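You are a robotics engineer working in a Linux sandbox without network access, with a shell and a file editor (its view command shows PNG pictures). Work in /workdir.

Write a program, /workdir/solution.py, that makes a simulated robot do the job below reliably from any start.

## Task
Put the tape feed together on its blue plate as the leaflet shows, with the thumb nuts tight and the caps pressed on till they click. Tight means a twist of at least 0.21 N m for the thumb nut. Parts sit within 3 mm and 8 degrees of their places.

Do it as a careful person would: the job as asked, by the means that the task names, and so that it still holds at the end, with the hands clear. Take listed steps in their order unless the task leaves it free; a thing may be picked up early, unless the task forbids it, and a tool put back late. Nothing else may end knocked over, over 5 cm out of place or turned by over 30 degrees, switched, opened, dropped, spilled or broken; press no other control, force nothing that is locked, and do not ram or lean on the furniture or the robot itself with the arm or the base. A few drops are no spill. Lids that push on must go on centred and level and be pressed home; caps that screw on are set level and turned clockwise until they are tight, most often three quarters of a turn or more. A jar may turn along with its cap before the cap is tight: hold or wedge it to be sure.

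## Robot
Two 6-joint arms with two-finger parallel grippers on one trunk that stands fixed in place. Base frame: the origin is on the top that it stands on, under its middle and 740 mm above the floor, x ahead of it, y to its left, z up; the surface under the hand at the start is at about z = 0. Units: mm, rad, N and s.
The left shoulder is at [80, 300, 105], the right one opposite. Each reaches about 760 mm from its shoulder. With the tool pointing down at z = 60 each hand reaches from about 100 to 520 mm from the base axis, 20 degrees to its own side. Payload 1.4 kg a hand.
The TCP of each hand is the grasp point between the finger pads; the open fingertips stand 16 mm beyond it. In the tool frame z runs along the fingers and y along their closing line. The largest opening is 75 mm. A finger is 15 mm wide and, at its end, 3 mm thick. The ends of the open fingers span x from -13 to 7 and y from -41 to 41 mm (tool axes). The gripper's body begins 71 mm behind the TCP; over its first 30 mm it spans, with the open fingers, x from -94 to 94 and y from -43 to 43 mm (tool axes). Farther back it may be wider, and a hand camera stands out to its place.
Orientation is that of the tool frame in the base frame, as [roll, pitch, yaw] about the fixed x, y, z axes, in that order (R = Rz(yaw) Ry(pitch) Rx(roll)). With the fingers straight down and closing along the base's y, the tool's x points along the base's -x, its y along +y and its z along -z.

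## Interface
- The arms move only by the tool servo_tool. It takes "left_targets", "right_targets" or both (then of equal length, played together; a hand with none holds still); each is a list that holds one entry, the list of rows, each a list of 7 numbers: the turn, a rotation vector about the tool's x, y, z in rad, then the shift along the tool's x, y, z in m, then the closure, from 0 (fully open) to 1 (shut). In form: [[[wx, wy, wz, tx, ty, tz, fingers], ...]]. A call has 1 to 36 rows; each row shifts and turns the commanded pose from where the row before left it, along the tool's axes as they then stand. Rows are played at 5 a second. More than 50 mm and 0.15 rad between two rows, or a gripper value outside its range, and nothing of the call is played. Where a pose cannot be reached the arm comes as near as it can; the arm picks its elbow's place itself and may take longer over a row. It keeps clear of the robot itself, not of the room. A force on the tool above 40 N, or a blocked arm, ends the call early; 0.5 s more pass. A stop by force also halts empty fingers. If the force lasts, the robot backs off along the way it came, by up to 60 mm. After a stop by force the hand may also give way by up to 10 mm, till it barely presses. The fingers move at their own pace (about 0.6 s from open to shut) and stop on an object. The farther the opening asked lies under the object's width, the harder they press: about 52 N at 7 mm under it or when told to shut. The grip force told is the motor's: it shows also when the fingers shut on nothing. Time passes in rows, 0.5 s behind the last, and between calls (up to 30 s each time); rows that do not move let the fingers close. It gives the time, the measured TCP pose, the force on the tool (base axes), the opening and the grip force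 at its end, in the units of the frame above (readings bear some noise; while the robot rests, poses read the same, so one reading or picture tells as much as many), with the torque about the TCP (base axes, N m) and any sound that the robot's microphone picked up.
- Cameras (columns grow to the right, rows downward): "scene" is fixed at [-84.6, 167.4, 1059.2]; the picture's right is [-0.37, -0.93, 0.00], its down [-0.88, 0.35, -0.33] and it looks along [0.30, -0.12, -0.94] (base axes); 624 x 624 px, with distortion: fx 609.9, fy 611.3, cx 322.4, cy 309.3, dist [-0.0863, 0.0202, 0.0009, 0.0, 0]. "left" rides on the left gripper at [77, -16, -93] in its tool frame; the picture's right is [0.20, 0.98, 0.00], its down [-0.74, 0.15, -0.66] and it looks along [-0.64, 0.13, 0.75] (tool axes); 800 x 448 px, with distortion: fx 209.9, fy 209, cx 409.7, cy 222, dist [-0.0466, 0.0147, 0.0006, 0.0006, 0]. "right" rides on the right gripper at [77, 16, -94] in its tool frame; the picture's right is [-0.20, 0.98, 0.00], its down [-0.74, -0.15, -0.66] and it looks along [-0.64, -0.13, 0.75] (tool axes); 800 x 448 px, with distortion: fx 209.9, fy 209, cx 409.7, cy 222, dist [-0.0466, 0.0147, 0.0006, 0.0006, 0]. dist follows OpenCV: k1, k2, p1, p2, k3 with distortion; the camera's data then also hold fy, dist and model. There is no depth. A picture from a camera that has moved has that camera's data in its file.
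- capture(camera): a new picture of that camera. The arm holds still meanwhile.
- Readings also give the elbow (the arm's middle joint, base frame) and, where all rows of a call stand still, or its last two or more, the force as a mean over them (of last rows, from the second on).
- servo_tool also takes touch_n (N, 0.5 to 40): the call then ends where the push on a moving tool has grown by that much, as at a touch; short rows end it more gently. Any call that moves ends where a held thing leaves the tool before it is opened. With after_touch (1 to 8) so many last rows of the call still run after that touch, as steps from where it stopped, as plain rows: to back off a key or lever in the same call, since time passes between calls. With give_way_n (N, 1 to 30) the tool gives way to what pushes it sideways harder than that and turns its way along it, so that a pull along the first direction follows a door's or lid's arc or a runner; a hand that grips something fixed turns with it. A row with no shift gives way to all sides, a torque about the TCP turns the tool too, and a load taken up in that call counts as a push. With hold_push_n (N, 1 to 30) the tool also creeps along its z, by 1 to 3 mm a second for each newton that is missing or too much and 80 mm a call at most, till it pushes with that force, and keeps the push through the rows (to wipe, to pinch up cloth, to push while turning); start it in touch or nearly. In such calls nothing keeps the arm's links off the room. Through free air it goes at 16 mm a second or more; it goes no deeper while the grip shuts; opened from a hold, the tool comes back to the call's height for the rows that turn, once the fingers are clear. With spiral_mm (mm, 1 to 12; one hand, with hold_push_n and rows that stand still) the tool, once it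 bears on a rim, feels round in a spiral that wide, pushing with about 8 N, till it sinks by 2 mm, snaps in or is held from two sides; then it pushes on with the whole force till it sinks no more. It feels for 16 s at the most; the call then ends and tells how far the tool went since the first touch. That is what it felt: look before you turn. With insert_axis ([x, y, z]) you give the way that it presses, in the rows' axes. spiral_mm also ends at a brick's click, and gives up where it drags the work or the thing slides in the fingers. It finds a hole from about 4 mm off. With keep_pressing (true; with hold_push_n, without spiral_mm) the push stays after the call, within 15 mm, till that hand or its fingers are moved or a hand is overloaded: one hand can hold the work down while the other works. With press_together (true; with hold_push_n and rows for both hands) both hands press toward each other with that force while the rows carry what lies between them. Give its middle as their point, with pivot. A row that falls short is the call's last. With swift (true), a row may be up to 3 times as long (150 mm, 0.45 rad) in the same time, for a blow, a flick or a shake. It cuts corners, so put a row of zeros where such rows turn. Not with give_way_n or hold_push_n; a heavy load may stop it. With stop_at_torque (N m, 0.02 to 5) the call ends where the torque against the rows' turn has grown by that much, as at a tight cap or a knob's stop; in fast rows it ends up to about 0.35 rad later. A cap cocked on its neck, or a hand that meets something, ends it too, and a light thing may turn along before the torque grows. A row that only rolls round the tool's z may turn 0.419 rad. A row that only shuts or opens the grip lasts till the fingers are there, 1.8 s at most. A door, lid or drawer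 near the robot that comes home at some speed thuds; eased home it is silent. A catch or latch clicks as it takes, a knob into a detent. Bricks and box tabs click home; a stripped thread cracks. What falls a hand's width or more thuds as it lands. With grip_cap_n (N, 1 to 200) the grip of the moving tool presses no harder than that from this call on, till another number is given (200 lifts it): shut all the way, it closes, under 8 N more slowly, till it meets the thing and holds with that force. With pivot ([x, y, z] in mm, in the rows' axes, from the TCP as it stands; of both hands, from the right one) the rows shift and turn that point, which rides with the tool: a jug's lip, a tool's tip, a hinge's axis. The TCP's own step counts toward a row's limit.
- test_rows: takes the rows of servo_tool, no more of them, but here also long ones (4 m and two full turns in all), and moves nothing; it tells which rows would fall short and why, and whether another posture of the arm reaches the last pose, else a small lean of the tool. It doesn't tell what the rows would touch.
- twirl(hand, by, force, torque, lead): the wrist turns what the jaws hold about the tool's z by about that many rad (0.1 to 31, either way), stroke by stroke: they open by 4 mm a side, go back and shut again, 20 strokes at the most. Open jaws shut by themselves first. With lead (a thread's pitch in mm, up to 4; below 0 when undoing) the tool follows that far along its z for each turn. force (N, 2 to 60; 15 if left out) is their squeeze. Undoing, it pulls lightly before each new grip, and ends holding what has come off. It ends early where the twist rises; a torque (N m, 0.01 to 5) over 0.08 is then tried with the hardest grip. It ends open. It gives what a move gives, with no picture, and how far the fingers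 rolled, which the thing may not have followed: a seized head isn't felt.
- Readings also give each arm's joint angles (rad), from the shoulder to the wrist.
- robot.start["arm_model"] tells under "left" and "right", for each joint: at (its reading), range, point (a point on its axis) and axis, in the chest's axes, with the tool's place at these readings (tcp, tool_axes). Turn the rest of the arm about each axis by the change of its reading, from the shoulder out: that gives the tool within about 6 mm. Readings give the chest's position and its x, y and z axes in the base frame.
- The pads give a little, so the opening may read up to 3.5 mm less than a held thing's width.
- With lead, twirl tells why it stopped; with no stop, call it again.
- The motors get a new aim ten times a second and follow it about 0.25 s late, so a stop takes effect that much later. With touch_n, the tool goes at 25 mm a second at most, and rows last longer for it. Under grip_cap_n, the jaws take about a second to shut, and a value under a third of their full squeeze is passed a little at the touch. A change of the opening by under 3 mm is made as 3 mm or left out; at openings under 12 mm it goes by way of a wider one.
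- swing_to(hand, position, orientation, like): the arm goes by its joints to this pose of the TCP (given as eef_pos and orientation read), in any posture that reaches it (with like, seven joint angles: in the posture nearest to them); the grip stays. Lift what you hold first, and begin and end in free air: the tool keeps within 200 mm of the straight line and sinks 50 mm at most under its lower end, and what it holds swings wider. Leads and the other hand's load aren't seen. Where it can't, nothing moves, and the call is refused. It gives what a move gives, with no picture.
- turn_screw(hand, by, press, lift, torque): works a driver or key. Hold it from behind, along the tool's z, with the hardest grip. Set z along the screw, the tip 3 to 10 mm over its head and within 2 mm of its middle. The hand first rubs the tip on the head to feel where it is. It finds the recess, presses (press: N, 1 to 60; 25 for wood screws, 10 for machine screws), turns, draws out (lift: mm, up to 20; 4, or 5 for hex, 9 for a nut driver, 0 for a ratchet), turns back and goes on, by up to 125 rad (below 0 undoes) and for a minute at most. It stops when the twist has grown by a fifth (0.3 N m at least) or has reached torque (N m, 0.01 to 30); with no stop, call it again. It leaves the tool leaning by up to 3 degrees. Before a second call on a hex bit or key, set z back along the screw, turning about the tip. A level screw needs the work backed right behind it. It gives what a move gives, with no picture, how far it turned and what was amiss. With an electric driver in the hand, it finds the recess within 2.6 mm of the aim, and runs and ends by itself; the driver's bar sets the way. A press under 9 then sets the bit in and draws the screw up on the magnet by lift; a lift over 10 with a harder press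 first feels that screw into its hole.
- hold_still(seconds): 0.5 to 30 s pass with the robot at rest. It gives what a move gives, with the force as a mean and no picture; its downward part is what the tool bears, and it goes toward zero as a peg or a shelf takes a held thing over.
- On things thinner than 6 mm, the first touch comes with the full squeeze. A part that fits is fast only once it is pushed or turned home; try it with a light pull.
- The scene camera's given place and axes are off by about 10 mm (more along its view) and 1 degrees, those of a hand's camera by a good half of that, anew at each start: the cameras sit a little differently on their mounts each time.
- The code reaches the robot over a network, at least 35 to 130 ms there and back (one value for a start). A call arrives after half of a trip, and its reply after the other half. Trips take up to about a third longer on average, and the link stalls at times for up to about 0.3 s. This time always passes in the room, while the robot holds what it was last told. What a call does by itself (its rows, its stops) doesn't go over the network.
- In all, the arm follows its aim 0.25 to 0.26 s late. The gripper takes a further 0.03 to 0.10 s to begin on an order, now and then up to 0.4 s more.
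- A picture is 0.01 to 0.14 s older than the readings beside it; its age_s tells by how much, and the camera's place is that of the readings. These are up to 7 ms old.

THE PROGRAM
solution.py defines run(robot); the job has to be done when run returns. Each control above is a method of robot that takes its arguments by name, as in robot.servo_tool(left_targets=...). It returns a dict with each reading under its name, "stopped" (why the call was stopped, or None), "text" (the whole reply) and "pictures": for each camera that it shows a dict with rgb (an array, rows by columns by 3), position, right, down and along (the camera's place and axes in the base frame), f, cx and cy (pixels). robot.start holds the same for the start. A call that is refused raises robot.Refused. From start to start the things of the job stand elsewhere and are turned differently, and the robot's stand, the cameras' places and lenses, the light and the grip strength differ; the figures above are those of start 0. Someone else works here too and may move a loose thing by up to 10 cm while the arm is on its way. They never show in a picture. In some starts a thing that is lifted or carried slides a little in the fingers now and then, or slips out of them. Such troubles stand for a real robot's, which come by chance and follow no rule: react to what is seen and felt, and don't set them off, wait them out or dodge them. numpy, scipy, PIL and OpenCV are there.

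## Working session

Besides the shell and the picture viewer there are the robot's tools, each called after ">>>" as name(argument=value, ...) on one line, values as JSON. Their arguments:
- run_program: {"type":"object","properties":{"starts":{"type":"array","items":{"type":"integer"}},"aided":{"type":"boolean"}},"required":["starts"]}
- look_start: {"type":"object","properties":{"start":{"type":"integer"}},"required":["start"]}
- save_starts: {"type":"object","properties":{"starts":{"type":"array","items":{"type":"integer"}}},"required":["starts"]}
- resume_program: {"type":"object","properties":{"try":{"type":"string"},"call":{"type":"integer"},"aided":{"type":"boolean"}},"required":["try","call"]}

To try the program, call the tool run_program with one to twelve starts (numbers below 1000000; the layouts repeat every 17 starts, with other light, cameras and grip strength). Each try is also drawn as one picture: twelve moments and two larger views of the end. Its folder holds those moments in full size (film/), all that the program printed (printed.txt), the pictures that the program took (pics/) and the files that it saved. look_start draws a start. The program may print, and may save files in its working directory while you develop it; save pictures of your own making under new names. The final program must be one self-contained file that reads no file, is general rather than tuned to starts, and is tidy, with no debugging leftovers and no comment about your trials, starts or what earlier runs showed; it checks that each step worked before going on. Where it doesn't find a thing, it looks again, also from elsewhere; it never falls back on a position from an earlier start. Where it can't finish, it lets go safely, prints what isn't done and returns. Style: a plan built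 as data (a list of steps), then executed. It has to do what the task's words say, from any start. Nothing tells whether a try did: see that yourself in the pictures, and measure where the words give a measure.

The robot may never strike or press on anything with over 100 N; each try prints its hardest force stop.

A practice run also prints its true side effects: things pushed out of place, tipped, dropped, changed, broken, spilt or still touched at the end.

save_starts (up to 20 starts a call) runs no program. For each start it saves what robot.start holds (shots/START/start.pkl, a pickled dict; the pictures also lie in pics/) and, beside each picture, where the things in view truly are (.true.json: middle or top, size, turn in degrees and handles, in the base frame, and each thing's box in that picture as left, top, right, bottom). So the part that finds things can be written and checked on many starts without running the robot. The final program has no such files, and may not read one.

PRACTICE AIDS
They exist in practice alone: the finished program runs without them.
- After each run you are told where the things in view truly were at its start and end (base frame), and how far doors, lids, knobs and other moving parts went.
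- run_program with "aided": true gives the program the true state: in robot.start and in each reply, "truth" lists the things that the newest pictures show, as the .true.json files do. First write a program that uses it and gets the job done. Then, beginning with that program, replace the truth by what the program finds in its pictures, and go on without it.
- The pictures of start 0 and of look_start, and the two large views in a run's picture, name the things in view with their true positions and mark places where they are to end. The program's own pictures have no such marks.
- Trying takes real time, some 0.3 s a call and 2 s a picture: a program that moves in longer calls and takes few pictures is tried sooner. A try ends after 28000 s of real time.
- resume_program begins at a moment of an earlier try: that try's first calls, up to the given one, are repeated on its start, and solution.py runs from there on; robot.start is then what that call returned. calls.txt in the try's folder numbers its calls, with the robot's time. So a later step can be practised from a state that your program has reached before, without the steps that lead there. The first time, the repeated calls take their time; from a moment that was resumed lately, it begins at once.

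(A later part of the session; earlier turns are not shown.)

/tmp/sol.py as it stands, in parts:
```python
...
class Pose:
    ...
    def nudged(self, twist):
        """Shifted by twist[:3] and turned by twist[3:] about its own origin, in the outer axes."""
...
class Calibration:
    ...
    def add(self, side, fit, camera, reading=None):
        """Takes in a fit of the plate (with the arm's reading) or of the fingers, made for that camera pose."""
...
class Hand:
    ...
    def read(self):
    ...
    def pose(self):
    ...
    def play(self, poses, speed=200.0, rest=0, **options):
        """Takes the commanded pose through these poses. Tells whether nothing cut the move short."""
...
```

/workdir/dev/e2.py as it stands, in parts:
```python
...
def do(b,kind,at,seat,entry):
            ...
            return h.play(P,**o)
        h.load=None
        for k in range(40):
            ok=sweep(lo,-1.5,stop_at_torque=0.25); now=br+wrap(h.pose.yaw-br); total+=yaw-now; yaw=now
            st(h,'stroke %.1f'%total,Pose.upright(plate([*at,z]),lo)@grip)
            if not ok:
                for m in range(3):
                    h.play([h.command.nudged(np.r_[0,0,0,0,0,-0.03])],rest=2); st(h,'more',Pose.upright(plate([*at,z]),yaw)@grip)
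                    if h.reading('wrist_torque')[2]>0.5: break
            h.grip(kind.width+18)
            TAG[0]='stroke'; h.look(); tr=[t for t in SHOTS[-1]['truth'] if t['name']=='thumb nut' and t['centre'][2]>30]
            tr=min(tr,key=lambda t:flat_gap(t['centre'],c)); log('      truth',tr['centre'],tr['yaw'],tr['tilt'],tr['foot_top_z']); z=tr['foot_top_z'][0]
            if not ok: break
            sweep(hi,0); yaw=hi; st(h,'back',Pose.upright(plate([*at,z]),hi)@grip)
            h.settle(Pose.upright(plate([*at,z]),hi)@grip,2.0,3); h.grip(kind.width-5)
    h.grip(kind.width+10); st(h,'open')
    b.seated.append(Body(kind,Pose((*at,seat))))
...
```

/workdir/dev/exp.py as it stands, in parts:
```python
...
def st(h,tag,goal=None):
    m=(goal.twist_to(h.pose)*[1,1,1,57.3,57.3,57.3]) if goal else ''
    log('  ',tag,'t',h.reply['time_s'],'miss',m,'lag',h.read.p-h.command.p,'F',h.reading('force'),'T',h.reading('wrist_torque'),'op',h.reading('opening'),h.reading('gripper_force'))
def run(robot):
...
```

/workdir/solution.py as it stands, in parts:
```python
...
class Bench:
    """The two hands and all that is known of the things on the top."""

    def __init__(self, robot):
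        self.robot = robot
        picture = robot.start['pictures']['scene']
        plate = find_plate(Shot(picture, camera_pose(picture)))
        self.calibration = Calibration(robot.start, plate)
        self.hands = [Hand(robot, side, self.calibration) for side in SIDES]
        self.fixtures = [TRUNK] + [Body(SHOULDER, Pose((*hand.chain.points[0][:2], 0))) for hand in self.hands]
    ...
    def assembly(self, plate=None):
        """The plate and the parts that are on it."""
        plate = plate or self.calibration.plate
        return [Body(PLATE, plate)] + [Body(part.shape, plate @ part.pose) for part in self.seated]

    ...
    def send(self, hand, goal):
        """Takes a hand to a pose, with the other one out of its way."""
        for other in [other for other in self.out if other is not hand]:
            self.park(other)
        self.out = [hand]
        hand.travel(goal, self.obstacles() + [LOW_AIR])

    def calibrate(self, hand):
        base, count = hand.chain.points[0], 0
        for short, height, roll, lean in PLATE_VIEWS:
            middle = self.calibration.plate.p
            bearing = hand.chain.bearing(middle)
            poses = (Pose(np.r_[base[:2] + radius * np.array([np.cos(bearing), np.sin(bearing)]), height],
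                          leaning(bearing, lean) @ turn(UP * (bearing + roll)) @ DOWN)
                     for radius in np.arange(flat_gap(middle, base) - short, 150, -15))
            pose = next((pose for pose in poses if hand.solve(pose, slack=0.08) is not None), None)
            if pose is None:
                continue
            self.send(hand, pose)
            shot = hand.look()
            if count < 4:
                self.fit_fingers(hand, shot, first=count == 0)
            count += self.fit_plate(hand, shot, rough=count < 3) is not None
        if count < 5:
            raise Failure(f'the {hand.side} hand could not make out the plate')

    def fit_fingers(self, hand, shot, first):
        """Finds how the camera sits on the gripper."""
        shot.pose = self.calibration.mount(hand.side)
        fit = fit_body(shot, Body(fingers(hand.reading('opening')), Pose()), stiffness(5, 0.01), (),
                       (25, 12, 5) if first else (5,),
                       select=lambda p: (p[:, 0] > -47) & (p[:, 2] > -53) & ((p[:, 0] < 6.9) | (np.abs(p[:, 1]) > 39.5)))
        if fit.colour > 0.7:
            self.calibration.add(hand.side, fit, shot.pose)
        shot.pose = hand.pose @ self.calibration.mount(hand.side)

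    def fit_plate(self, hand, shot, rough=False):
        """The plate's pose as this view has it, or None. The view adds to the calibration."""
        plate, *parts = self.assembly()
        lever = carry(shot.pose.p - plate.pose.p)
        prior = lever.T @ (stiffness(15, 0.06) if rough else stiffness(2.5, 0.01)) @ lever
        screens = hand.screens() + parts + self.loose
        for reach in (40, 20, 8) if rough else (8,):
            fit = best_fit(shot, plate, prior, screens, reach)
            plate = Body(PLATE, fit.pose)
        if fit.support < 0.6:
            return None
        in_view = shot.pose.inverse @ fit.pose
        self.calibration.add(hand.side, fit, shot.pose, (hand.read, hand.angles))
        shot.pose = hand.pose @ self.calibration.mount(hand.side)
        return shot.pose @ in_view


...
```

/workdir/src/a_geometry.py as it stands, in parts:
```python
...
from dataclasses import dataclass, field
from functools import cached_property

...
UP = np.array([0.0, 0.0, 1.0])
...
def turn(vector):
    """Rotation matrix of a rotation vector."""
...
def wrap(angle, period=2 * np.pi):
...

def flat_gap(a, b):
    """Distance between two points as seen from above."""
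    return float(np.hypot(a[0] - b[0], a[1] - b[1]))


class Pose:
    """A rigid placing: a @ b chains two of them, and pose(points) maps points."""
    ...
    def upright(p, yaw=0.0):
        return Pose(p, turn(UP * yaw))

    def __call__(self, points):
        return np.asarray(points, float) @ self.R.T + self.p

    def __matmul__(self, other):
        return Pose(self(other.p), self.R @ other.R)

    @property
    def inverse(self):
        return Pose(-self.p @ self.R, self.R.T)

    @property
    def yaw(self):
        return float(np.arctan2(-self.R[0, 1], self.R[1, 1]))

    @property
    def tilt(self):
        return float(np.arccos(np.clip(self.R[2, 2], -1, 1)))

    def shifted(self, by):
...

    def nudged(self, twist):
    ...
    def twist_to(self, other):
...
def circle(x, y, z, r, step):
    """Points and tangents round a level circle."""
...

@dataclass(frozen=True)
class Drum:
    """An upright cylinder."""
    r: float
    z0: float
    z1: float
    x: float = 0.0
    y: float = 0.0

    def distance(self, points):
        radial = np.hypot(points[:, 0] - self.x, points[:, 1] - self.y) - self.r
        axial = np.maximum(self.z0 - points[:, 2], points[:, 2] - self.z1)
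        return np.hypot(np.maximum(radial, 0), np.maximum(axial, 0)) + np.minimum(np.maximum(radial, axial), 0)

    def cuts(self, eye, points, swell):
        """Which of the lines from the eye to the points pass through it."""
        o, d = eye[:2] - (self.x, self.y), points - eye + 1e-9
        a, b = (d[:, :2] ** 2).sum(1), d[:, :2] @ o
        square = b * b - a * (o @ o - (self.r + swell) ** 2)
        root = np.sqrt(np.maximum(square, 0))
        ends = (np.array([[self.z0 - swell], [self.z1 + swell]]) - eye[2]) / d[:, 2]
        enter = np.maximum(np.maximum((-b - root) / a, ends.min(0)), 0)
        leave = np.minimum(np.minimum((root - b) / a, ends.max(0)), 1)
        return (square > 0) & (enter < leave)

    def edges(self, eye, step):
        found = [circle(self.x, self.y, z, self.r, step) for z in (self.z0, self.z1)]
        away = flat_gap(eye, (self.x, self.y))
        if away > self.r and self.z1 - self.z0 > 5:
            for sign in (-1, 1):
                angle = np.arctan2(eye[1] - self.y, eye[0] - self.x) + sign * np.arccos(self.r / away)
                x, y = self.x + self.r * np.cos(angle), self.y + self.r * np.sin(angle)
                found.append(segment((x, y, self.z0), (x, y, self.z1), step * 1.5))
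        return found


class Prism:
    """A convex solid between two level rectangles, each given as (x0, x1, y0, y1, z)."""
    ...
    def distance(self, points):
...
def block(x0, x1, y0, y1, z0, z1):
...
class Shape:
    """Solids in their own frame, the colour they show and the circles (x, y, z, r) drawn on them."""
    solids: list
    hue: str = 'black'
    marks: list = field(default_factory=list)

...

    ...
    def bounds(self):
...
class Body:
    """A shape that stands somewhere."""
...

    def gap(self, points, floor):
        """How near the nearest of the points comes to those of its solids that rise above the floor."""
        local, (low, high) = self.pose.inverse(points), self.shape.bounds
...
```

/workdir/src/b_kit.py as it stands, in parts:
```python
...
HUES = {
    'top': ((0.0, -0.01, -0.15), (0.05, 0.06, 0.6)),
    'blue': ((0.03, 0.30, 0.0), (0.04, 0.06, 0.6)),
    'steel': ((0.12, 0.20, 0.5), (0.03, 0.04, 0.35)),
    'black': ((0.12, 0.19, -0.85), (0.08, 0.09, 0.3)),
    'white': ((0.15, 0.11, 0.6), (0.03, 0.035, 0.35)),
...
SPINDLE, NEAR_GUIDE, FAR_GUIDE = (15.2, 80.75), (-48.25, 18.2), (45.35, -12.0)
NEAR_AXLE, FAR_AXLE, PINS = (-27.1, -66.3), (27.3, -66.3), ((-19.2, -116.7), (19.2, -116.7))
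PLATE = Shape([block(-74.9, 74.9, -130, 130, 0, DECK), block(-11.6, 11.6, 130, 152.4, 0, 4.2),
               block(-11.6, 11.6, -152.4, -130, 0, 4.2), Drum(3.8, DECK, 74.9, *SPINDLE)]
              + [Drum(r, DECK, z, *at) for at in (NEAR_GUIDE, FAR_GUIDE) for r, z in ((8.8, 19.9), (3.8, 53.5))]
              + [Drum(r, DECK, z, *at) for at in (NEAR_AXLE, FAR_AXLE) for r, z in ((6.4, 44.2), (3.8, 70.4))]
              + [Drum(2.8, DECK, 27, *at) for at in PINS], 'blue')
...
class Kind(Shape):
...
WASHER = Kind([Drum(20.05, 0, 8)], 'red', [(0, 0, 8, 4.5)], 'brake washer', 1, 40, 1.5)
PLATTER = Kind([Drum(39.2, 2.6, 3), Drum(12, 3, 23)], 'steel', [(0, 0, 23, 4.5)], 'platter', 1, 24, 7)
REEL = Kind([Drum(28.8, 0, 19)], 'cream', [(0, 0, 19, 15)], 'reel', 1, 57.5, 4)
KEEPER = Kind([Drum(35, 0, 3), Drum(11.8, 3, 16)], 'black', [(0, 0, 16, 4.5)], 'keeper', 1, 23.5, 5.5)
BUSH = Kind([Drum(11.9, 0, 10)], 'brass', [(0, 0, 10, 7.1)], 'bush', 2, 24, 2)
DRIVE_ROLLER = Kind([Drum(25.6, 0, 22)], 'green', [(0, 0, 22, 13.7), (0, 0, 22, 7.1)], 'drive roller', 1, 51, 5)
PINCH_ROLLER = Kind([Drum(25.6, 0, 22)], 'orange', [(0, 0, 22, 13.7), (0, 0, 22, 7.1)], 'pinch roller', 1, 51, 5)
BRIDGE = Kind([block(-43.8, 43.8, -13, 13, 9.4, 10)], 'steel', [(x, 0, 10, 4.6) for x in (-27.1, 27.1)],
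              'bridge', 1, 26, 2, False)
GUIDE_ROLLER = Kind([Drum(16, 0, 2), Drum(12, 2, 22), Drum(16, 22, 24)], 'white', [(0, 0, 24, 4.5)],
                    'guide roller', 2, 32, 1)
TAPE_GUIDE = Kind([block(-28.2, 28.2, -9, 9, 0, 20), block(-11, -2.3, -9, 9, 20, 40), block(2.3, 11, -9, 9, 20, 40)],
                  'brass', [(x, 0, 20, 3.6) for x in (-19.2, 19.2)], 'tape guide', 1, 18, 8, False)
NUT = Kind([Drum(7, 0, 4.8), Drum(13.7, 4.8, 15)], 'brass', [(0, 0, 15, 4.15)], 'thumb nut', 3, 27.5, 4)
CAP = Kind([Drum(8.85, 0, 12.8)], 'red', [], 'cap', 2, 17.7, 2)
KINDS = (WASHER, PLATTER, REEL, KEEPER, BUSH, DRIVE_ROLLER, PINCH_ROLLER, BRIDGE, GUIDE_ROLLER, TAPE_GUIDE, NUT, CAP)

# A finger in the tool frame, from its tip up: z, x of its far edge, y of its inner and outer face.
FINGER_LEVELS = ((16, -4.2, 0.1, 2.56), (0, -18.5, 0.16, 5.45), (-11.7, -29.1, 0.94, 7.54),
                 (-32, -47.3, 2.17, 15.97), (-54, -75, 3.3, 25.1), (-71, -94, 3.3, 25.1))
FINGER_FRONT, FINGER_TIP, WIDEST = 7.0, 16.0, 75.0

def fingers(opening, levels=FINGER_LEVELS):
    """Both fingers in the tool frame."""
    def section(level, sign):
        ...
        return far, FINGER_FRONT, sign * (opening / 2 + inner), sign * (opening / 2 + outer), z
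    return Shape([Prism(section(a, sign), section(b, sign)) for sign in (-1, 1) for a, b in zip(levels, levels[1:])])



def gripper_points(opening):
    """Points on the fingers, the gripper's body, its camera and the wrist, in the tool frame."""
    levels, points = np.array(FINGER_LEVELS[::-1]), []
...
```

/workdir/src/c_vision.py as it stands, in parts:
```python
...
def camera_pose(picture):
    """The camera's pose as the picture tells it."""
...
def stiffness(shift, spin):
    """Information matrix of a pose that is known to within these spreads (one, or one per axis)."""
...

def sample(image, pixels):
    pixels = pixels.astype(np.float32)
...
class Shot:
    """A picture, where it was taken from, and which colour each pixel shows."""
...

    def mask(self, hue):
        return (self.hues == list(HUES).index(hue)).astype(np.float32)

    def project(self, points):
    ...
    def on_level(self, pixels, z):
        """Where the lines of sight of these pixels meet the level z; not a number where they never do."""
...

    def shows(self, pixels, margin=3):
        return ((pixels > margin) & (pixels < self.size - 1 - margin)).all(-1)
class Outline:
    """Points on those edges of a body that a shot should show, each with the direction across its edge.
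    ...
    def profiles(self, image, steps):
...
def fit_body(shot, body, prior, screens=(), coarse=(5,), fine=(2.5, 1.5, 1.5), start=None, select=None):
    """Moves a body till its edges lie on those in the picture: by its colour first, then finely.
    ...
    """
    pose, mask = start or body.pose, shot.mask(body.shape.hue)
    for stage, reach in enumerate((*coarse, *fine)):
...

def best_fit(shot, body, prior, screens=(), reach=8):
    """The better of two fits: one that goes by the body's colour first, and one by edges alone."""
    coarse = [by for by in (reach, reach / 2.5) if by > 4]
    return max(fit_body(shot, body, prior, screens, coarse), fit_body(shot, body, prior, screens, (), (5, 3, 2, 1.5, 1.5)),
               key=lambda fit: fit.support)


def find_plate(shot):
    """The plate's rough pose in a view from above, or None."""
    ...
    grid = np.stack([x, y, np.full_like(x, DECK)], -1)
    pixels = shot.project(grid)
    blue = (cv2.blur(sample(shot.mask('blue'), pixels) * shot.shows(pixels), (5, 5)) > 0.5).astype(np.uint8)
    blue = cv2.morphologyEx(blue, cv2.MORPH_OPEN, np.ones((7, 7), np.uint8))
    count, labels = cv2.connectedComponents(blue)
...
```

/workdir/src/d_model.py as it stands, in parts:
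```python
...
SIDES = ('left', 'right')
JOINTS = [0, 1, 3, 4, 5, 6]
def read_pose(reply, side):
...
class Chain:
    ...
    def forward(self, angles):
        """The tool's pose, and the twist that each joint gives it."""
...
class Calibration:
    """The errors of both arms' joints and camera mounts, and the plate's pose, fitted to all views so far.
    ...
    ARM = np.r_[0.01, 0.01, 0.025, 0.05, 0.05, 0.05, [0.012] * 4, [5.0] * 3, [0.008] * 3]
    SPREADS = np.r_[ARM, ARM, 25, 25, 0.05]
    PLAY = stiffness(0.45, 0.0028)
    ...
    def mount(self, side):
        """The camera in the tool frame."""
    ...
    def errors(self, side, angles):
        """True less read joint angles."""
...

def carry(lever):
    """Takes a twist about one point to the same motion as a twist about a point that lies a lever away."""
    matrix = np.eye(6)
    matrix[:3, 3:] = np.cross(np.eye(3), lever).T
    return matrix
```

```bash
cd /workdir
python - <<'E'
import re
p='src/a_geometry.py'; s=open(p).read()
s=s.replace('''    """Solids in their own frame, the colour they show and the circles (x, y, z, r) drawn on them."""
    solids: list
    hue: str = 'black'
''','''    """Solids in their own frame, the colours they may show and the circles (x, y, z, r) drawn on them."""
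    solids: list
    hues: str = 'black'
''')
s=s.replace('''    def cuts(self, eye, points, swell):
        return np.any([solid''','''    @property
    def height(self):
        return self.bounds[1][2]

    def cuts(self, eye, points, swell):
        return np.any([solid''')
s=s.replace('''    def gap(self, points, floor):
        """How near''','''    @property
    def points(self):
        return self.pose(self.shape.points)

    @property
    def middle(self):
        return self.pose(UP * self.shape.height / 2)

    def gap(self, points, floor):
        """How near''')
open(p,'w').write(s)
p='src/c_vision.py'; s=open(p).read()
s=s.replace('''    def mask(self, hue):
        return (self.hues == list(HUES).index(hue)).astype(np.float32)
''','''    def mask(self, hues):
        return np.isin(self.hues, [list(HUES).index(hue) for hue in hues.split()]).astype(np.float32)

    def from_above(self, hues, points):
        """How much of these colours the picture shows at each of a grid of points."""
        pixels = self.project(points)
        return sample(self.mask(hues), pixels) * self.shows(pixels)

    def blobs(self, hues):
        """The convex outlines of the patches of these colours."""
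        mask = cv2.morphologyEx(self.mask(hues).astype(np.uint8), cv2.MORPH_OPEN, np.ones((2, 2), np.uint8))
        rims = cv2.findContours(mask, cv2.RETR_EXTERNAL, cv2.CHAIN_APPROX_SIMPLE)[0]
        hulls = [cv2.convexHull(rim).astype(np.float32) - 0.5 for rim in rims]
        return [hull for hull in hulls if cv2.contourArea(hull) > 20]

    def hull(self, body):
        return cv2.convexHull(self.project(body.points).astype(np.float32))
''')
s=s.replace("body.shape.hue)","body.shape.hues)")
s=s.replace('''    pixels = shot.project(grid)
    blue = (cv2.blur(sample(shot.mask('blue'), pixels) * shot.shows(pixels), (5, 5)) > 0.5).astype(np.uint8)
''','''    blue = (cv2.blur(shot.from_above('blue', grid), (5, 5)) > 0.5).astype(np.uint8)
''')
s=s.rstrip('\n')+'''


def overlap(one, other):
    """How much of the area of two convex outlines they share."""
    areas = cv2.contourArea(one), cv2.contourArea(other)
    shared = min(cv2.intersectConvexConvex(one, other)[0], *areas)
    return shared / max(sum(areas) - shared, 1e-6)


def centroid(hull):
    moments = cv2.moments(hull)
    return np.array([moments['m10'], moments['m01']]) / moments['m00']


@dataclass(eq=False)
class Part(Body):
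    """A loose part, how well a picture bore it out, and how many mm a pixel of that picture spanned there."""
    score: float = 0.0
    grain: float = np.inf


def match_part(shot, guess, screens, reach=5):
    """The part fitted to the picture near where it is guessed to stand."""
    fit = best_fit(shot, guess, stiffness([15, 15, 1], [0.004, 0.004, 0.2]), screens, reach)
    outline = Outline(shot, Body(guess.shape, fit.pose), screens)
    if fit.share < 0.4 or not outline.rim.any():
        return Part(guess.shape, guess.pose)
    around = outline.profiles(shot.mask('top blue'), np.array([3.0]))[outline.rim].mean()
    grain = np.linalg.norm(fit.pose.p - shot.pose.p) / shot.focal[0]
    return Part(guess.shape, fit.pose, fit.support * fit.colour * min(1, around / 0.6), grain)


def guess_parts(shot, kind, screens):
    """Where patches of its colour and size hint at a part of this kind that stands on the top."""
    for blob in shot.blobs(kind.hues):
        middle = shot.on_level(centroid(blob), kind.height / 2)
        if not np.linalg.norm(middle - shot.pose.p) < 3 * shot.focal[0]:
            continue
        if any(screen.cuts(shot.pose.p, middle, 0)[0] for screen in screens):
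            continue
        yaws = [0] if kind.round else np.arange(12) * np.pi / 12
        bodies = [Body(kind, Pose.upright((*middle[0, :2], 0), yaw)) for yaw in yaws]
        likeness = [overlap(blob, shot.hull(body)) for body in bodies]
        if max(likeness) > 0.4:
            yield bodies[np.argmax(likeness)]


def find_parts(shot, screens):
    """The parts that a picture shows on the top."""
    matches = [match_part(shot, guess, screens) for kind in KINDS for guess in guess_parts(shot, kind, screens)]
    found = []
    for part in sorted(matches, key=lambda part: -part.score):
        if part.score > 0.4 and all(flat_gap(part.pose.p, other.pose.p) > 20 for other in found):
            found.append(part)
    return found


'''
open(p,'w').write(s)
p='src/b_kit.py'; s=open(p).read()
s=s.replace("'steel', [(0, 0, 23","'steel white', [(0, 0, 23").replace("'steel', [(x, 0, 10","'steel white', [(x, 0, 10").replace("'white', [(0, 0, 24","'white cream steel', [(0, 0, 24").replace("'cream', [(0, 0, 19","'cream white', [(0, 0, 19")
open(p,'w').write(s)
E
cat > dev/t12.py <<'E'
import sys,json; sys.path.insert(0,'dev')
from lib import *
KN={'brake washer':WASHER,'reel platter':PLATTER,'small tape reel':REEL,'keeper disc':KEEPER,'roller bush':BUSH,'roller bridge':BRIDGE,'thumb nut':NUT,'post cap':CAP,'drive roller':DRIVE_ROLLER,'pinch roller':PINCH_ROLLER,'guide roller':GUIDE_ROLLER,'tape guide':TAPE_GUIDE}
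for k in map(int,sys.argv[1:]) if sys.argv[1:] else range(17):
    s=pickle.load(open(f'shots/{k}/start.pkl','rb')); p=s['pictures']['scene']
    sc=Shot(p,camera_pose(p)); P=find_plate(sc); t0=time.time()
    F=find_parts(sc,[Body(PLATE,P)]); dt=time.time()-t0
    T=[t for t in json.load(open(f'shots/{k}/pics/000_scene.true.json'))['things'] if t['name'] in KN]
    out=[]; used=set(); sc_=[]
    for t in T:
        m=[f for f in F if flat_gap(f.pose.p,t['centre'])<35]
        m=min(m,key=lambda f:flat_gap(f.pose.p,t['centre'])) if m else None
        if m is None: out.append('miss '+KN[t['name']].name+'(%d,%d)'%tuple(t['centre'][:2]))
        else:
            used.add(m); sc_.append(m.score)
            if m.shape is not KN[t['name']]: out.append('WRONG %s as %s %.2f'%(t['name'],m.shape.name,m.score))
    out+=['extra %s(%d,%d) %.2f'%(f.shape.name,*f.pose.p[:2],f.score) for f in F if f not in used]
    print(k,'%.1fs n=%d min %.2f med %.2f'%(dt,len(F),min(sc_),np.median(sc_)),'; '.join(out))
E
python dev/t12.py
```

```text
0 2.0s n=14 min 0.91 med 0.96 miss platter(285,305); miss keeper(464,294); miss pinch roller(417,-405); miss tape guide(495,-343); extra cap(433,-226) 0.98; extra cap(790,-72) 0.51
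1 1.5s n=14 min 0.79 med 0.99 miss platter(175,294); miss keeper(389,337); miss bridge(540,-316); miss thumb nut(280,359); extra cap(471,-264) 0.92; extra cap(756,-3) 0.61
2 2.0s n=16 min 0.81 med 0.92 miss brake washer(439,169); miss platter(353,130); miss reel(472,95); miss bush(261,-172); miss bush(478,-259); miss drive roller(404,-323); miss pinch roller(397,-408); miss bridge(109,-130); miss guide roller(480,-169); miss guide roller(480,-49); miss tape guide(164,-244); miss thumb nut(172,-25); WRONG thumb nut as bush 0.81; miss cap(315,-322); extra cap(282,-275) 1.00; extra drive roller(363,-272) 0.98; extra cap(513,-391) 0.98; extra bush(433,-210) 0.89; extra thumb nut(148,3) 0.87; extra reel(430,124) 0.86; extra pinch roller(356,-353) 0.86; extra guide roller(437,-12) 0.85; extra guide roller(435,-125) 0.85; extra cap(895,-409) 0.83; extra thumb nut(203,-75) 0.81; extra tape guide(140,-206) 0.74; extra bridge(329,-767) 0.41
3 2.0s n=17 min 0.59 med 0.93 WRONG thumb nut as bush 0.65; extra cap(110,-123) 0.92
4 2.1s n=19 min 0.85 med 0.99 miss guide roller(507,-387); extra cap(413,-312) 1.00; extra cap(705,-223) 0.44; extra bush(524,690) 0.41; extra drive roller(258,-640) 0.40
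5 2.3s n=19 min 0.52 med 0.93 miss keeper(463,289); miss guide roller(317,-383); extra cap(326,-291) 0.84; extra cap(787,-23) 0.59; extra guide roller(452,982) 0.56; extra bridge(131,-574) 0.49; extra drive roller(371,900) 0.44
6 1.8s n=17 min 0.81 med 0.96 extra cap(779,-89) 0.49
7 2.1s n=15 min 0.78 med 0.98 miss platter(197,330); miss keeper(433,291); miss guide roller(440,-360); extra cap(566,-180) 0.96; extra cap(740,37) 0.43
8 2.0s n=16 min 0.85 med 0.95 miss keeper(492,296); miss bridge(362,-372); extra cap(390,-202) 0.89; extra bridge(711,644) 0.85
9 2.2s n=17 min 0.62 med 0.97 miss keeper(474,284); extra cap(247,-195) 0.82; extra cap(747,-35) 0.47
10 2.2s n=15 min 0.87 med 0.96 miss keeper(466,282); miss bush(520,-329); extra cap(125,-106) 0.79
11 2.2s n=18 min 0.78 med 0.95 extra cap(485,-336) 0.98; extra cap(736,-162) 0.61
12 2.3s n=15 min 0.54 med 0.96 miss tape guide(250,-401); miss thumb nut(140,306); extra cap(331,-345) 0.98
13 2.0s n=17 min 0.47 med 0.94 miss pinch roller(545,-328); extra cap(319,-238) 0.92; extra cap(804,-81) 0.50
14 2.0s n=18 min 0.79 med 0.97 extra cap(611,-404) 0.91; extra cap(770,-267) 0.73
15 2.4s n=18 min 0.77 med 0.98 miss bridge(197,-368); extra cap(427,-172) 0.92; extra bridge(549,-594) 0.74; extra cap(759,-53) 0.66
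16 2.2s n=16 min 0.72 med 0.98 miss bush(479,-305); extra cap(725,-155) 0.70
```

```bash
cd /workdir; cat shots/2/pics/000_scene.json; echo; cat > dev/t13.py <<'E'
import sys,json; sys.path.insert(0,'dev')
from lib import *
KN={'brake washer':WASHER,'reel platter':PLATTER,'small tape reel':REEL,'keeper disc':KEEPER,'roller bush':BUSH,'roller bridge':BRIDGE,'thumb nut':NUT,'post cap':CAP,'drive roller':DRIVE_ROLLER,'pinch roller':PINCH_ROLLER,'guide roller':GUIDE_ROLLER,'tape guide':TAPE_GUIDE}
from scipy.optimize import least_squares
for k in range(17):
    s=pickle.load(open(f'shots/{k}/start.pkl','rb')); p=s['pictures']['scene']
    sc=Shot(p,camera_pose(p)); P=find_plate(sc)
    F=find_parts(sc,[Body(PLATE,P)])
    T=[t for t in json.load(open(f'shots/{k}/pics/000_scene.true.json'))['things'] if t['name'] in KN]
    pr=[]
    for t in T:
        m=[f for f in F if flat_gap(f.pose.p,t['centre'])<80 and f.shape is KN[t['name']]]
        if len(m)==1: pr.append((sc.project(m[0].middle),np.array(t['centre']),m[0].middle))
    c0=sc.pose
    def res(x):
        sc.pose=c0.nudged(x); return np.r_[np.concatenate([sc.project(b)-a for a,b,_ in pr]),x[:3]/30,x[3:]/0.05]
    r=least_squares(res,np.zeros(6),loss='soft_l1',x_scale=[10,10,10,.01,.01,.01])
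    d=np.array([c-b for _,b,c in pr])
    print(k,'cam',c0.p.round(),'f',p['f'],'tilt %.0f'%np.degrees(np.arccos(-c0.R[2,2])),'err',r.x[:3].round(),np.degrees(r.x[3:]).round(1),'rms %.1f'%np.median(np.abs(r.fun[:-6])),'mean off',np.median(d,0)[:2].round())
E
python dev/t13.py
```

```text
{"position": [-356.3, 497.2, 676.9], "right": [-0.6228, -0.7824, 0.0], "down": [-0.4308, 0.3429, -0.8347], "along": [0.6531, -0.5199, -0.5507], "f": 664.0, "cx": 322.4, "cy": 309.3, "fy": 665.4, "dist": [-0.0863, 0.0202, 0.0009, 0.0, 0], "model": "radial", "age_s": 0.077}
0 cam [ -85.  167. 1059.] f 609.9 tilt 19 err [10.  7. -4.] [-0.3  0.3 -0. ] rms 0.1 mean off [-3. -2.]
1 cam [  63.   84. 1162.] f 654.4 tilt 9 err [-4.  8. 14.] [0.1 0.6 0.1] rms 0.1 mean off [13. -8.]
2 cam [-356.  497.  677.] f 664.0 tilt 57 err [-10.  -2.   2.] [-0.7 -1.5 -0.2] rms 0.2 mean off [-37.  37.]
3 cam [  28.   57. 1057.] f 618.5 tilt 12 err [  1.   8. -10.] [-0.6  0.9  0.8] rms 0.1 mean off [18. -3.]
4 cam [  26.  184. 1097.] f 514.1 tilt 14 err [ 6.  1. -4.] [-0.5  0.2  0.7] rms 0.1 mean off [-5.  5.]
5 cam [ -24.  -53. 1037.] f 533.6 tilt 19 err [-9. -1. 24.] [ 0.3  1.  -0.6] rms 0.2 mean off [21. -2.]
6 cam [  31.   42. 1051.] f 687.3 tilt 15 err [-9.  0.  1.] [-0.3  0.   0.4] rms 0.1 mean off [8. 4.]
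7 cam [  95.  -21. 1077.] f 587.5 tilt 14 err [ 2. -1.  7.] [-0.3 -0.1 -0.2] rms 0.1 mean off [-5.  7.]
8 cam [-151.  -29. 1035.] f 659.5 tilt 21 err [ -3.   6. -16.] [-1.1  0.2  0.5] rms 0.1 mean off [13.  9.]
9 cam [-122.  -31. 1394.] f 772.3 tilt 18 err [ 2. -4. -4.] [-0.2 -0.1 -0.3] rms 0.1 mean off [-4. 10.]
10 cam [ -53.  -20. 1013.] f 582.1 tilt 22 err [ 2. -3. -0.] [0.1 0.7 0.4] rms 0.2 mean off [13. -2.]
11 cam [  55.   19. 1087.] f 593.8 tilt 13 err [-13.   2.  32.] [ 1.  -0.2  0.2] rms 0.1 mean off [  0. -14.]
12 cam [  64.   63. 1056.] f 608.0 tilt 11 err [-6.  7. -2.] [ 0.1  0.6 -0.7] rms 0.1 mean off [19. -6.]
13 cam [ -27.   23. 1068.] f 704.7 tilt 16 err [-7.  4. -3.] [ 0.7  0.2 -0.5] rms 0.1 mean off [ 13. -14.]
14 cam [  16.   64. 1117.] f 621.4 tilt 16 err [ 1.  7. 18.] [-0.5  0.7 -0.9] rms 0.1 mean off [13. 13.]
15 cam [  18.   31. 1061.] f 573.0 tilt 10 err [1. 3. 4.] [-0.2 -0.1  0.9] rms 0.1 mean off [-4. -4.]
16 cam [ 128.  -36. 1040.] f 549.2 tilt 8 err [ 2.  2. 16.] [ 0.3 -0.5 -0.8] rms 0.1 mean off [-15.  -3.]
```

View /workdir/shots/2/pics/000_scene.png

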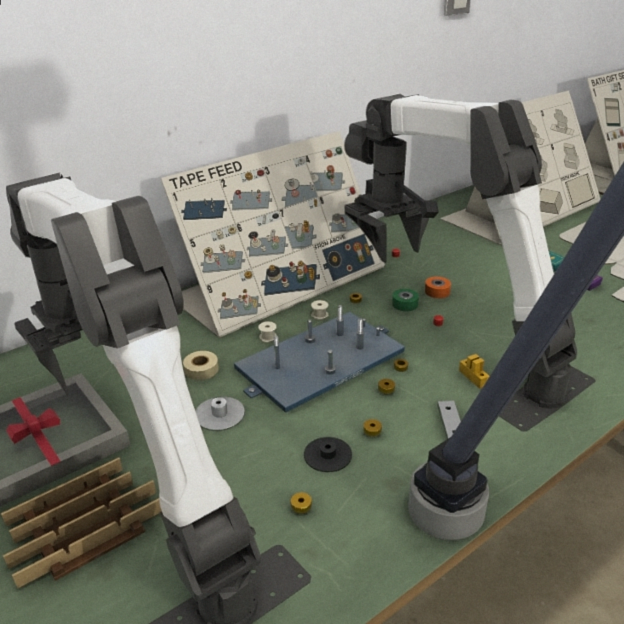

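```bash
cd /workdir; grep -A12 "^brake washer" runs/010_start0/log.txt | cut -c1-170 | grep -v aimed | head -9; grep -B0 "held \[" runs/010_start0/log.txt | awk 'NR%2==1' | cut -c1-100; grep -c BLOCKED runs/010_start0/log.txt; mkdir -p old; cp -r src old/src_ctx2b
```

```text
brake washer left cost 0.4 lean 0.12 yaws -1.3 -0.5 0.4s
   seen [14.3 -3.7  0.8] 0.98 1.00 1.00
   at t 139.5 miss [-0.7  1.7 -0.   0.3  0.2  0.2] lag [-3.1  7.4  1.6] F [-0.7, 1.5, 4.2] T [0.05, 0.07, -0.05] op 64.0 0.0
   seen [-1.2 -0.8  0.5] 0.97 1.00 1.00
   shut t 140.5 miss [-0.3  0.8 -0.2  0.3  0.4  0.4] lag [-2.7  6.6  1.4] F [-0.3, 2.6, 8.4] T [-0.03, 0.01, -0.07] op 38.4 13.6
   held [-2.6  0.2 19.1] [-1.8  0.2  1.3  0.1 -1.4 -0. ] 0.92 1.00 0.83
   held [-2.4  0.2 18.9] [-1.7  0.2  1.1  0.2 -1.4 -0.1] 0.97 1.00 0.83
   plate [-1.2 -1.1 -0.7]
   down z=71.5 t 149.6 miss [-0.4  0.2  0.  -0.2  0.3  0.2] lag [-1.2  3.   0.7] F [2.8, -2.2, 0.6] T [0.04, 0.01, 0.03] op 38.2 12.8
   held [ 0.6 -0.2 18.3] [-0.1 -0.2 -0.2 -0.  -0.4  0. ] 0.93 1.00 0.75
--
   held [ 1.5 -0.1 17.1] [-0.1  0.   0.3 -0.1  1.2 -0. ] 0.94 1.00 0.83
   held [-2.6  0.2 19.1] [-1.8  0.2  1.3  0.1 -1.4 -0. ] 0.92 1.00 0.83
--
   held [ 2.1  0.3 22.7] [ 0.   0.  -0.1  0.1  0.1 -0. ] 0.89 0.99 0.86
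   held [-0.2 -0.4 21.5] [ 0.  -0.4 -0.2  0.3  0.2 -0.3] 0.95 1.00 0.93
--
   held [ 4.1 -0.4 20.3] [-0.1 -0.1  0.   0.2 -0.  -0.2] 0.96 1.00 0.93
   held [ 0.1 -0.3 18.6] [ 0.5 -0.3 -1.1  0.1  0.7 -0.1] 0.81 0.27 0.89
--
   held [ 2.3 -0.1 17.6] [ 0.1  0.1  0.1 -0.3  0.5  0.2] 0.82 0.52 0.93
   held [ 2.  -0.1 20. ] [-0.3 -0.1 -0.1 -0.1 -0.2  0. ] 0.92 0.93 0.97
--
   held [ 1.5  0.2 17. ] [ 0.7  0.1 -0.8 -0.   0.6  0. ] 0.97 1.00 0.76
   held [ 1.   0.1 22.2] [ 0.1  0.1  0.1 -0.3  0.   0.1] 0.87 1.00 0.84
--
   held [ 3.  -0.3 21. ] [-0.4 -0.1 -0.1  0.5 -0.8 -0.1] 0.86 0.96 0.66
   held [ 1.8 -0.  18.3] [-0.3 -0.   0.5  0.1  0.1 -0. ] 0.96 1.00 0.66
--
   held [ 3.8 -0.2 16.6] [ 0.1 -0.2 -0.2  0.  -0.4 -0. ] 0.92 1.00 0.70
   held [-1.6 -0.3 20.4] [-0.7 -0.3 -0.  -0.  -1.6  0. ] 0.92 1.00 0.81
--
   held [ 2.3  0.1 20.3] [ 0.   0.  -0.  -0.1 -0.4  0.1] 0.89 1.00 0.85
   held [ 0.9 -0.3 20.9] [-0.8 -0.3  0.2 -0.2 -0.4  0.1] 0.94 1.00 0.81
2
```

```bash
cd /workdir; python - <<'E'
p='src/b_kit.py'; s=open(p).read()
a=s.index('@dataclass(eq=False)\nclass Kind'); b=s.index('# A finger in the tool frame')
s=s[:a]+'''@dataclass(frozen=True)
class Grip:
    """A way to take a part: its width there, how high the fingertips go, and the turn of the hand to the part."""
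    width: float
    tips: float
    yaw: float = 0.0


@dataclass(eq=False)
class Kind(Shape):
    """A kind of part, with the origin in the middle of its foot."""
    name: str = ''
    grips: list = field(default_factory=list)
    round: bool = True
    soft: bool = False


WASHER = Kind([Drum(20.05, 0, 8)], 'red', [(0, 0, 8, 4.5)], 'brake washer', [Grip(40, 1.5)], soft=True)
PLATTER = Kind([Drum(39.2, 2.6, 3), Drum(12, 3, 23)], 'steel white', [(0, 0, 23, 4.5)], 'platter', [Grip(24, 7)])
REEL = Kind([Drum(28.8, 0, 19)], 'cream white', [(0, 0, 19, 15)], 'reel', [Grip(57.5, 4)])
KEEPER = Kind([Drum(35, 0, 3), Drum(11.8, 3, 16)], 'black', [(0, 0, 16, 4.5)], 'keeper', [Grip(23.5, 5.5)])
BUSH = Kind([Drum(11.9, 0, 10)], 'brass', [(0, 0, 10, 7.1)], 'bush', [Grip(24, 2)])
DRIVE_ROLLER, PINCH_ROLLER = (Kind([Drum(25.6, 0, 22)], hue, [(0, 0, 22, 13.7), (0, 0, 22, 7.1)], name, [Grip(51, 5)])
                              for hue, name in (('green', 'drive roller'), ('orange', 'pinch roller')))
BRIDGE = Kind([block(-43.8, 43.8, -13, 13, 9.4, 10)], 'steel white', [(x, 0, 10, 4.6) for x in (-27.1, 27.1)],
              'bridge', [Grip(26, 2)], round=False)
GUIDE_ROLLER = Kind([Drum(16, 0, 2), Drum(12, 2, 22), Drum(16, 22, 24)], 'white cream steel', [(0, 0, 24, 4.5)],
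                    'guide roller', [Grip(32, 1)])
TAPE_GUIDE = Kind([block(-28.2, 28.2, -9, 9, 0, 20), block(-11, -2.3, -9, 9, 20, 40), block(2.3, 11, -9, 9, 20, 40)],
                  'brass', [(x, 0, 20, 3.6) for x in (-19.2, 19.2)], 'tape guide',
                  [Grip(18, 8), Grip(56.4, 5, np.pi / 2)], round=False)
NUT = Kind([Drum(7, 0, 4.8), Drum(13.7, 4.8, 15)], 'brass', [(0, 0, 15, 4.15)], 'thumb nut', [Grip(27.5, 4)])
CAP = Kind([Drum(8.85, 0, 12.8)], 'red', [], 'cap', [Grip(17.7, 2)])
KINDS = (WASHER, PLATTER, REEL, KEEPER, BUSH, DRIVE_ROLLER, PINCH_ROLLER, BRIDGE, GUIDE_ROLLER, TAPE_GUIDE, NUT, CAP)

'''+s[b:]
s=s.replace("zip(levels, levels[1:])])\n\n\n\n","zip(levels, levels[1:])])\n\n\n").replace("def fingers(opening, levels=FINGER_LEVELS):","def fingers(opening):").replace("for sign in (-1, 1) for a, b in zip(levels, levels[1:])])","\n                  for sign in (-1, 1) for a, b in zip(FINGER_LEVELS, FINGER_LEVELS[1:])])").replace("section(b, sign)) \n","section(b, sign))\n")
s=s.replace("def gripper_points(opening):","@cache\ndef gripper_points(opening):").rstrip('\n')+'\n\n\n'
open(p,'w').write(s)
p='src/a_geometry.py'; s=open(p).read()
s=s.replace("from functools import cached_property","from functools import cache, cached_property")
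s=s.replace('''def flat_gap(a, b):''','''def heading(bearing):
    return np.array([np.cos(bearing), np.sin(bearing), 0.0])


def flat_gap(a, b):''')
open(p,'w').write(s)

p='src/c_vision.py'; s=open(p).read()
s=s.replace('''def best_fit(shot, body, prior, screens=(), reach=8):
    """The better of two fits: one that goes by the body's colour first, and one by edges alone."""
    coarse = [by for by in (reach, reach / 2.5) if by > 4]
    return max(fit_body(shot, body, prior, screens, coarse), fit_body(shot, body, prior, screens, (), (5, 3, 2, 1.5, 1.5)),
               key=lambda fit: fit.support)
''','''def best_fit(shot, body, prior, screens=(), reach=8, start=None):
    """The better of two fits: one that goes by the body's colour first, and one by edges alone."""
    coarse = [by for by in (reach, reach / 2, reach / 5) if by > 4]
    return max(fit_body(shot, body, prior, screens, coarse, start=start),
               fit_body(shot, body, prior, screens, (), (5, 3, 2, 1.5, 1.5), start), key=lambda fit: fit.support)


def camera_doubt(shot, body, shift, spin):
    """The prior for a body whose pose is known, in a picture whose camera is known only to within these spreads."""
    lever = carry(shot.pose.p - body.pose.p)
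    return lever.T @ stiffness(shift, spin) @ lever
''')
s=s.replace('''def overlap(one, other):''','''def find_leaflet(shot, plate):
    """The room that the leaflet takes up behind the plate, as a list of one body or none."""
    x, y = np.meshgrid(np.arange(80.0, 330, 3), np.arange(-420.0, 420, 3))
    grid = plate(np.stack([x, y, 0 * x], -1))
    covered = (shot.shows(shot.project(grid)) & (shot.from_above('top', grid) < 0.5)).astype(np.uint8)
    for operation, size in ((cv2.MORPH_CLOSE, 3), (cv2.MORPH_OPEN, 30)):
        covered = cv2.morphologyEx(covered, operation, np.ones((size, size), np.uint8), borderValue=0)
    count, labels = cv2.connectedComponents(covered)
    paper = np.bincount(labels.ravel(), shot.from_above('cream white', grid).ravel())
    if count < 2 or paper[1:].max() < 1000:
        return []
    board = labels == 1 + paper[1:].argmax()
    foot = x[board].min()
    edge = y[board & (x < foot + 25)]
    sides = edge.min() - 5, edge.max() + 5
    return [Body(Shape([Prism((foot, foot + 200, *sides, 0), (foot + 145, foot + 200, *sides, 270))]), plate)]


def overlap(one, other):''')
a=s.index('def match_part')
s=s[:a]+'''def match_part(shot, guess, screens, reach=5):
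    """The part fitted to the picture near where it is guessed to stand."""
    fit = best_fit(shot, guess, stiffness([15, 15, 1], [0.004, 0.004, 0.2]), screens, reach)
    outline = Outline(shot, Body(guess.shape, fit.pose), screens) if fit.share > 0.4 else None
    if outline is None or not outline.rim.any():
        return Part(guess.shape, guess.pose)
    alone = outline.profiles(shot.mask('top blue'), np.array([3.0]))[outline.rim].mean()
    score = fit.support * fit.colour * min(1, alone / 0.6) * min(1, fit.share / 0.85)
    return Part(guess.shape, fit.pose, score, shot.grain(fit.pose.p))


def guess_parts(shot, kind, screens, grain):
    """Where patches of its colour and size hint at a part of this kind that stands on the top."""
    for blob in shot.blobs(kind.hues):
        middle = shot.on_level(centroid(blob), kind.height / 2)
        if not shot.grain(middle) < grain or any(screen.cuts(shot.pose.p, middle, 0)[0] for screen in screens):
            continue
        yaws = [0] if kind.round else np.arange(12) * np.pi / 12
        bodies = [Body(kind, Pose.upright((*middle[0, :2], 0), yaw)) for yaw in yaws]
        likeness = [overlap(blob, shot.hull(body)) for body in bodies]
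        if max(likeness) > 0.4:
            yield bodies[np.argmax(likeness)]


def find_parts(shot, screens, grain=3.0, expected=()):
    """The parts that a picture shows on the top, as far off as a pixel spans less than the grain."""
    matches = [match_part(shot, part, screens, 20) for part in expected]
    matches += [match_part(shot, guess, screens) for kind in KINDS for guess in guess_parts(shot, kind, screens, grain)]
    found = []
    for part in sorted(matches, key=lambda part: -part.score):
        if part.score > 0.4 and all(flat_gap(part.pose.p, other.pose.p) > 20 for other in found):
            found.append(part)
    return found


'''
s=s.replace('''    def shows(self, pixels, margin=3):''','''    def grain(self, point):
        """How many mm a pixel spans at that point."""
        return float(np.linalg.norm(point - self.pose.p) / self.focal[0])

    def shows(self, pixels, margin=3):''')
s=s.replace('''def sample(image, pixels):''','''def carry(lever):
    """Takes a twist about one point to the same motion as a twist about a point that lies a lever away."""
    matrix = np.eye(6)
    matrix[:3, 3:] = np.cross(np.eye(3), lever).T
    return matrix


def sample(image, pixels):''')
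open(p,'w').write(s)
p='src/d_model.py'; s=open(p).read()
s=s[:s.index('def carry(lever)')]
s=s.replace("ARM, ARM, 25, 25, 0.05","ARM, ARM, 40, 40, 0.05")
open(p,'w').write(s)
E
cat > src/e_hand.py <<'E'
# ---------------------------------------------------------------- moving a hand

DOWN = np.diag([-1.0, 1.0, -1.0])


class Mishap(Exception):
    """Something did not work out as it should."""


def leaning(bearing, lean):
    """The turn that swings the fingertips of a hanging tool toward that bearing."""
    return turn(heading(bearing - np.pi / 2) * lean)


def clearance(points, obstacles, floor=-1.0):
    return min(body.gap(points, floor) for body in obstacles)


class Hand:
    """One arm with its gripper and camera. It is given true poses, and commands those that the motors read."""

    def __init__(self, robot, side, calibration):
        self.robot, self.side, self.calibration = robot, side, calibration
        self.chain = calibration.chains[side]
        self.base = self.chain.points[0] * (1, 1, 0)
        self.outward = np.sign(self.base[1])
        self.reply = robot.start
        self.command = self.read
        self.asked = WIDEST
        self.load = None
        self.heard = ''

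    def reading(self, name):
        return self.reply[f'{self.side}_{name}']

    @property
    def read(self):
        return read_pose(self.reply, self.side)

    @property
    def angles(self):
        return np.array(self.reading('joint angles'))[JOINTS]

    @property
    def pose(self):
        return self.calibration.tool(self.side, self.read, self.angles)

    def hanging(self, bearing, radius, height, roll=0.0, lean=0.0):
        """A pose of the tool, told from the arm's base."""
        return Pose(self.base + radius * heading(bearing) + height * UP,
                    leaning(bearing, lean) @ turn(UP * (bearing + roll)) @ DOWN)

    def solve(self, pose, near=None, slack=0.03):
        """The joint readings at which the tool truly has this pose, or None."""
        true = self.chain.solve(pose, near)
        if true is None:
            return None
        read = true - self.calibration.errors(self.side, true)
        return read if min(self.chain.slack(true) + 0.02, self.chain.slack(read)) > slack else None

    def as_read(self, pose):
        """How a true pose would be read."""
        angles = self.solve(pose, slack=-1)
        if angles is None:
            raise Mishap('a pose is out of reach')
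        return self.chain.forward(angles)[0]

    def points(self):
        """Points on the gripper and on what it holds, in the tool frame."""
        return np.vstack([gripper_points(round(opening)) for opening in (self.reading('opening'), self.asked)]
                         + ([self.load.points] if self.load else []))

    def play(self, poses, speed=200.0, rest=0, **options):
        """Takes the commanded pose through these poses. Tells whether nothing cut the move short."""
        rows, closure = [], 1 - self.asked / WIDEST
        longest = np.array([speed / 5, 0.3 if options.get('swift') else 0.145])
        for goal in poses:
            count = int((np.linalg.norm(self.command.twist_to(goal).reshape(2, 3), axis=1) / longest).max()) + 1
            for left in range(count, 0, -1):
                shift, spin = self.command.twist_to(goal).reshape(2, 3) @ self.command.R / left
                shift, spin = shift.round(1), spin.round(4)
                rows.append([*spin, *(shift / 1000), closure])
                self.command = self.command @ Pose(shift, turn(spin))
        rows = np.array(rows + [[0, 0, 0, 0, 0, 0, closure]] * rest).tolist()
        return all(self.call(**{self.side + '_targets': [rows[first:first + 36]]}, **options)
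                   for first in range(0, len(rows), 36))

    def call(self, **arguments):
        self.reply = self.robot.servo_tool(**arguments)
        text = self.reply['text']
        self.heard += ''.join(line for line in text.splitlines() if line.startswith('heard'))
        cut = bool(self.reply['stopped']) or 'now the measured' in text or 'out of reach' in text
        if cut:
            self.command = self.read
        if self.load and ('left the tool' in text or self.reading('opening') < 10):
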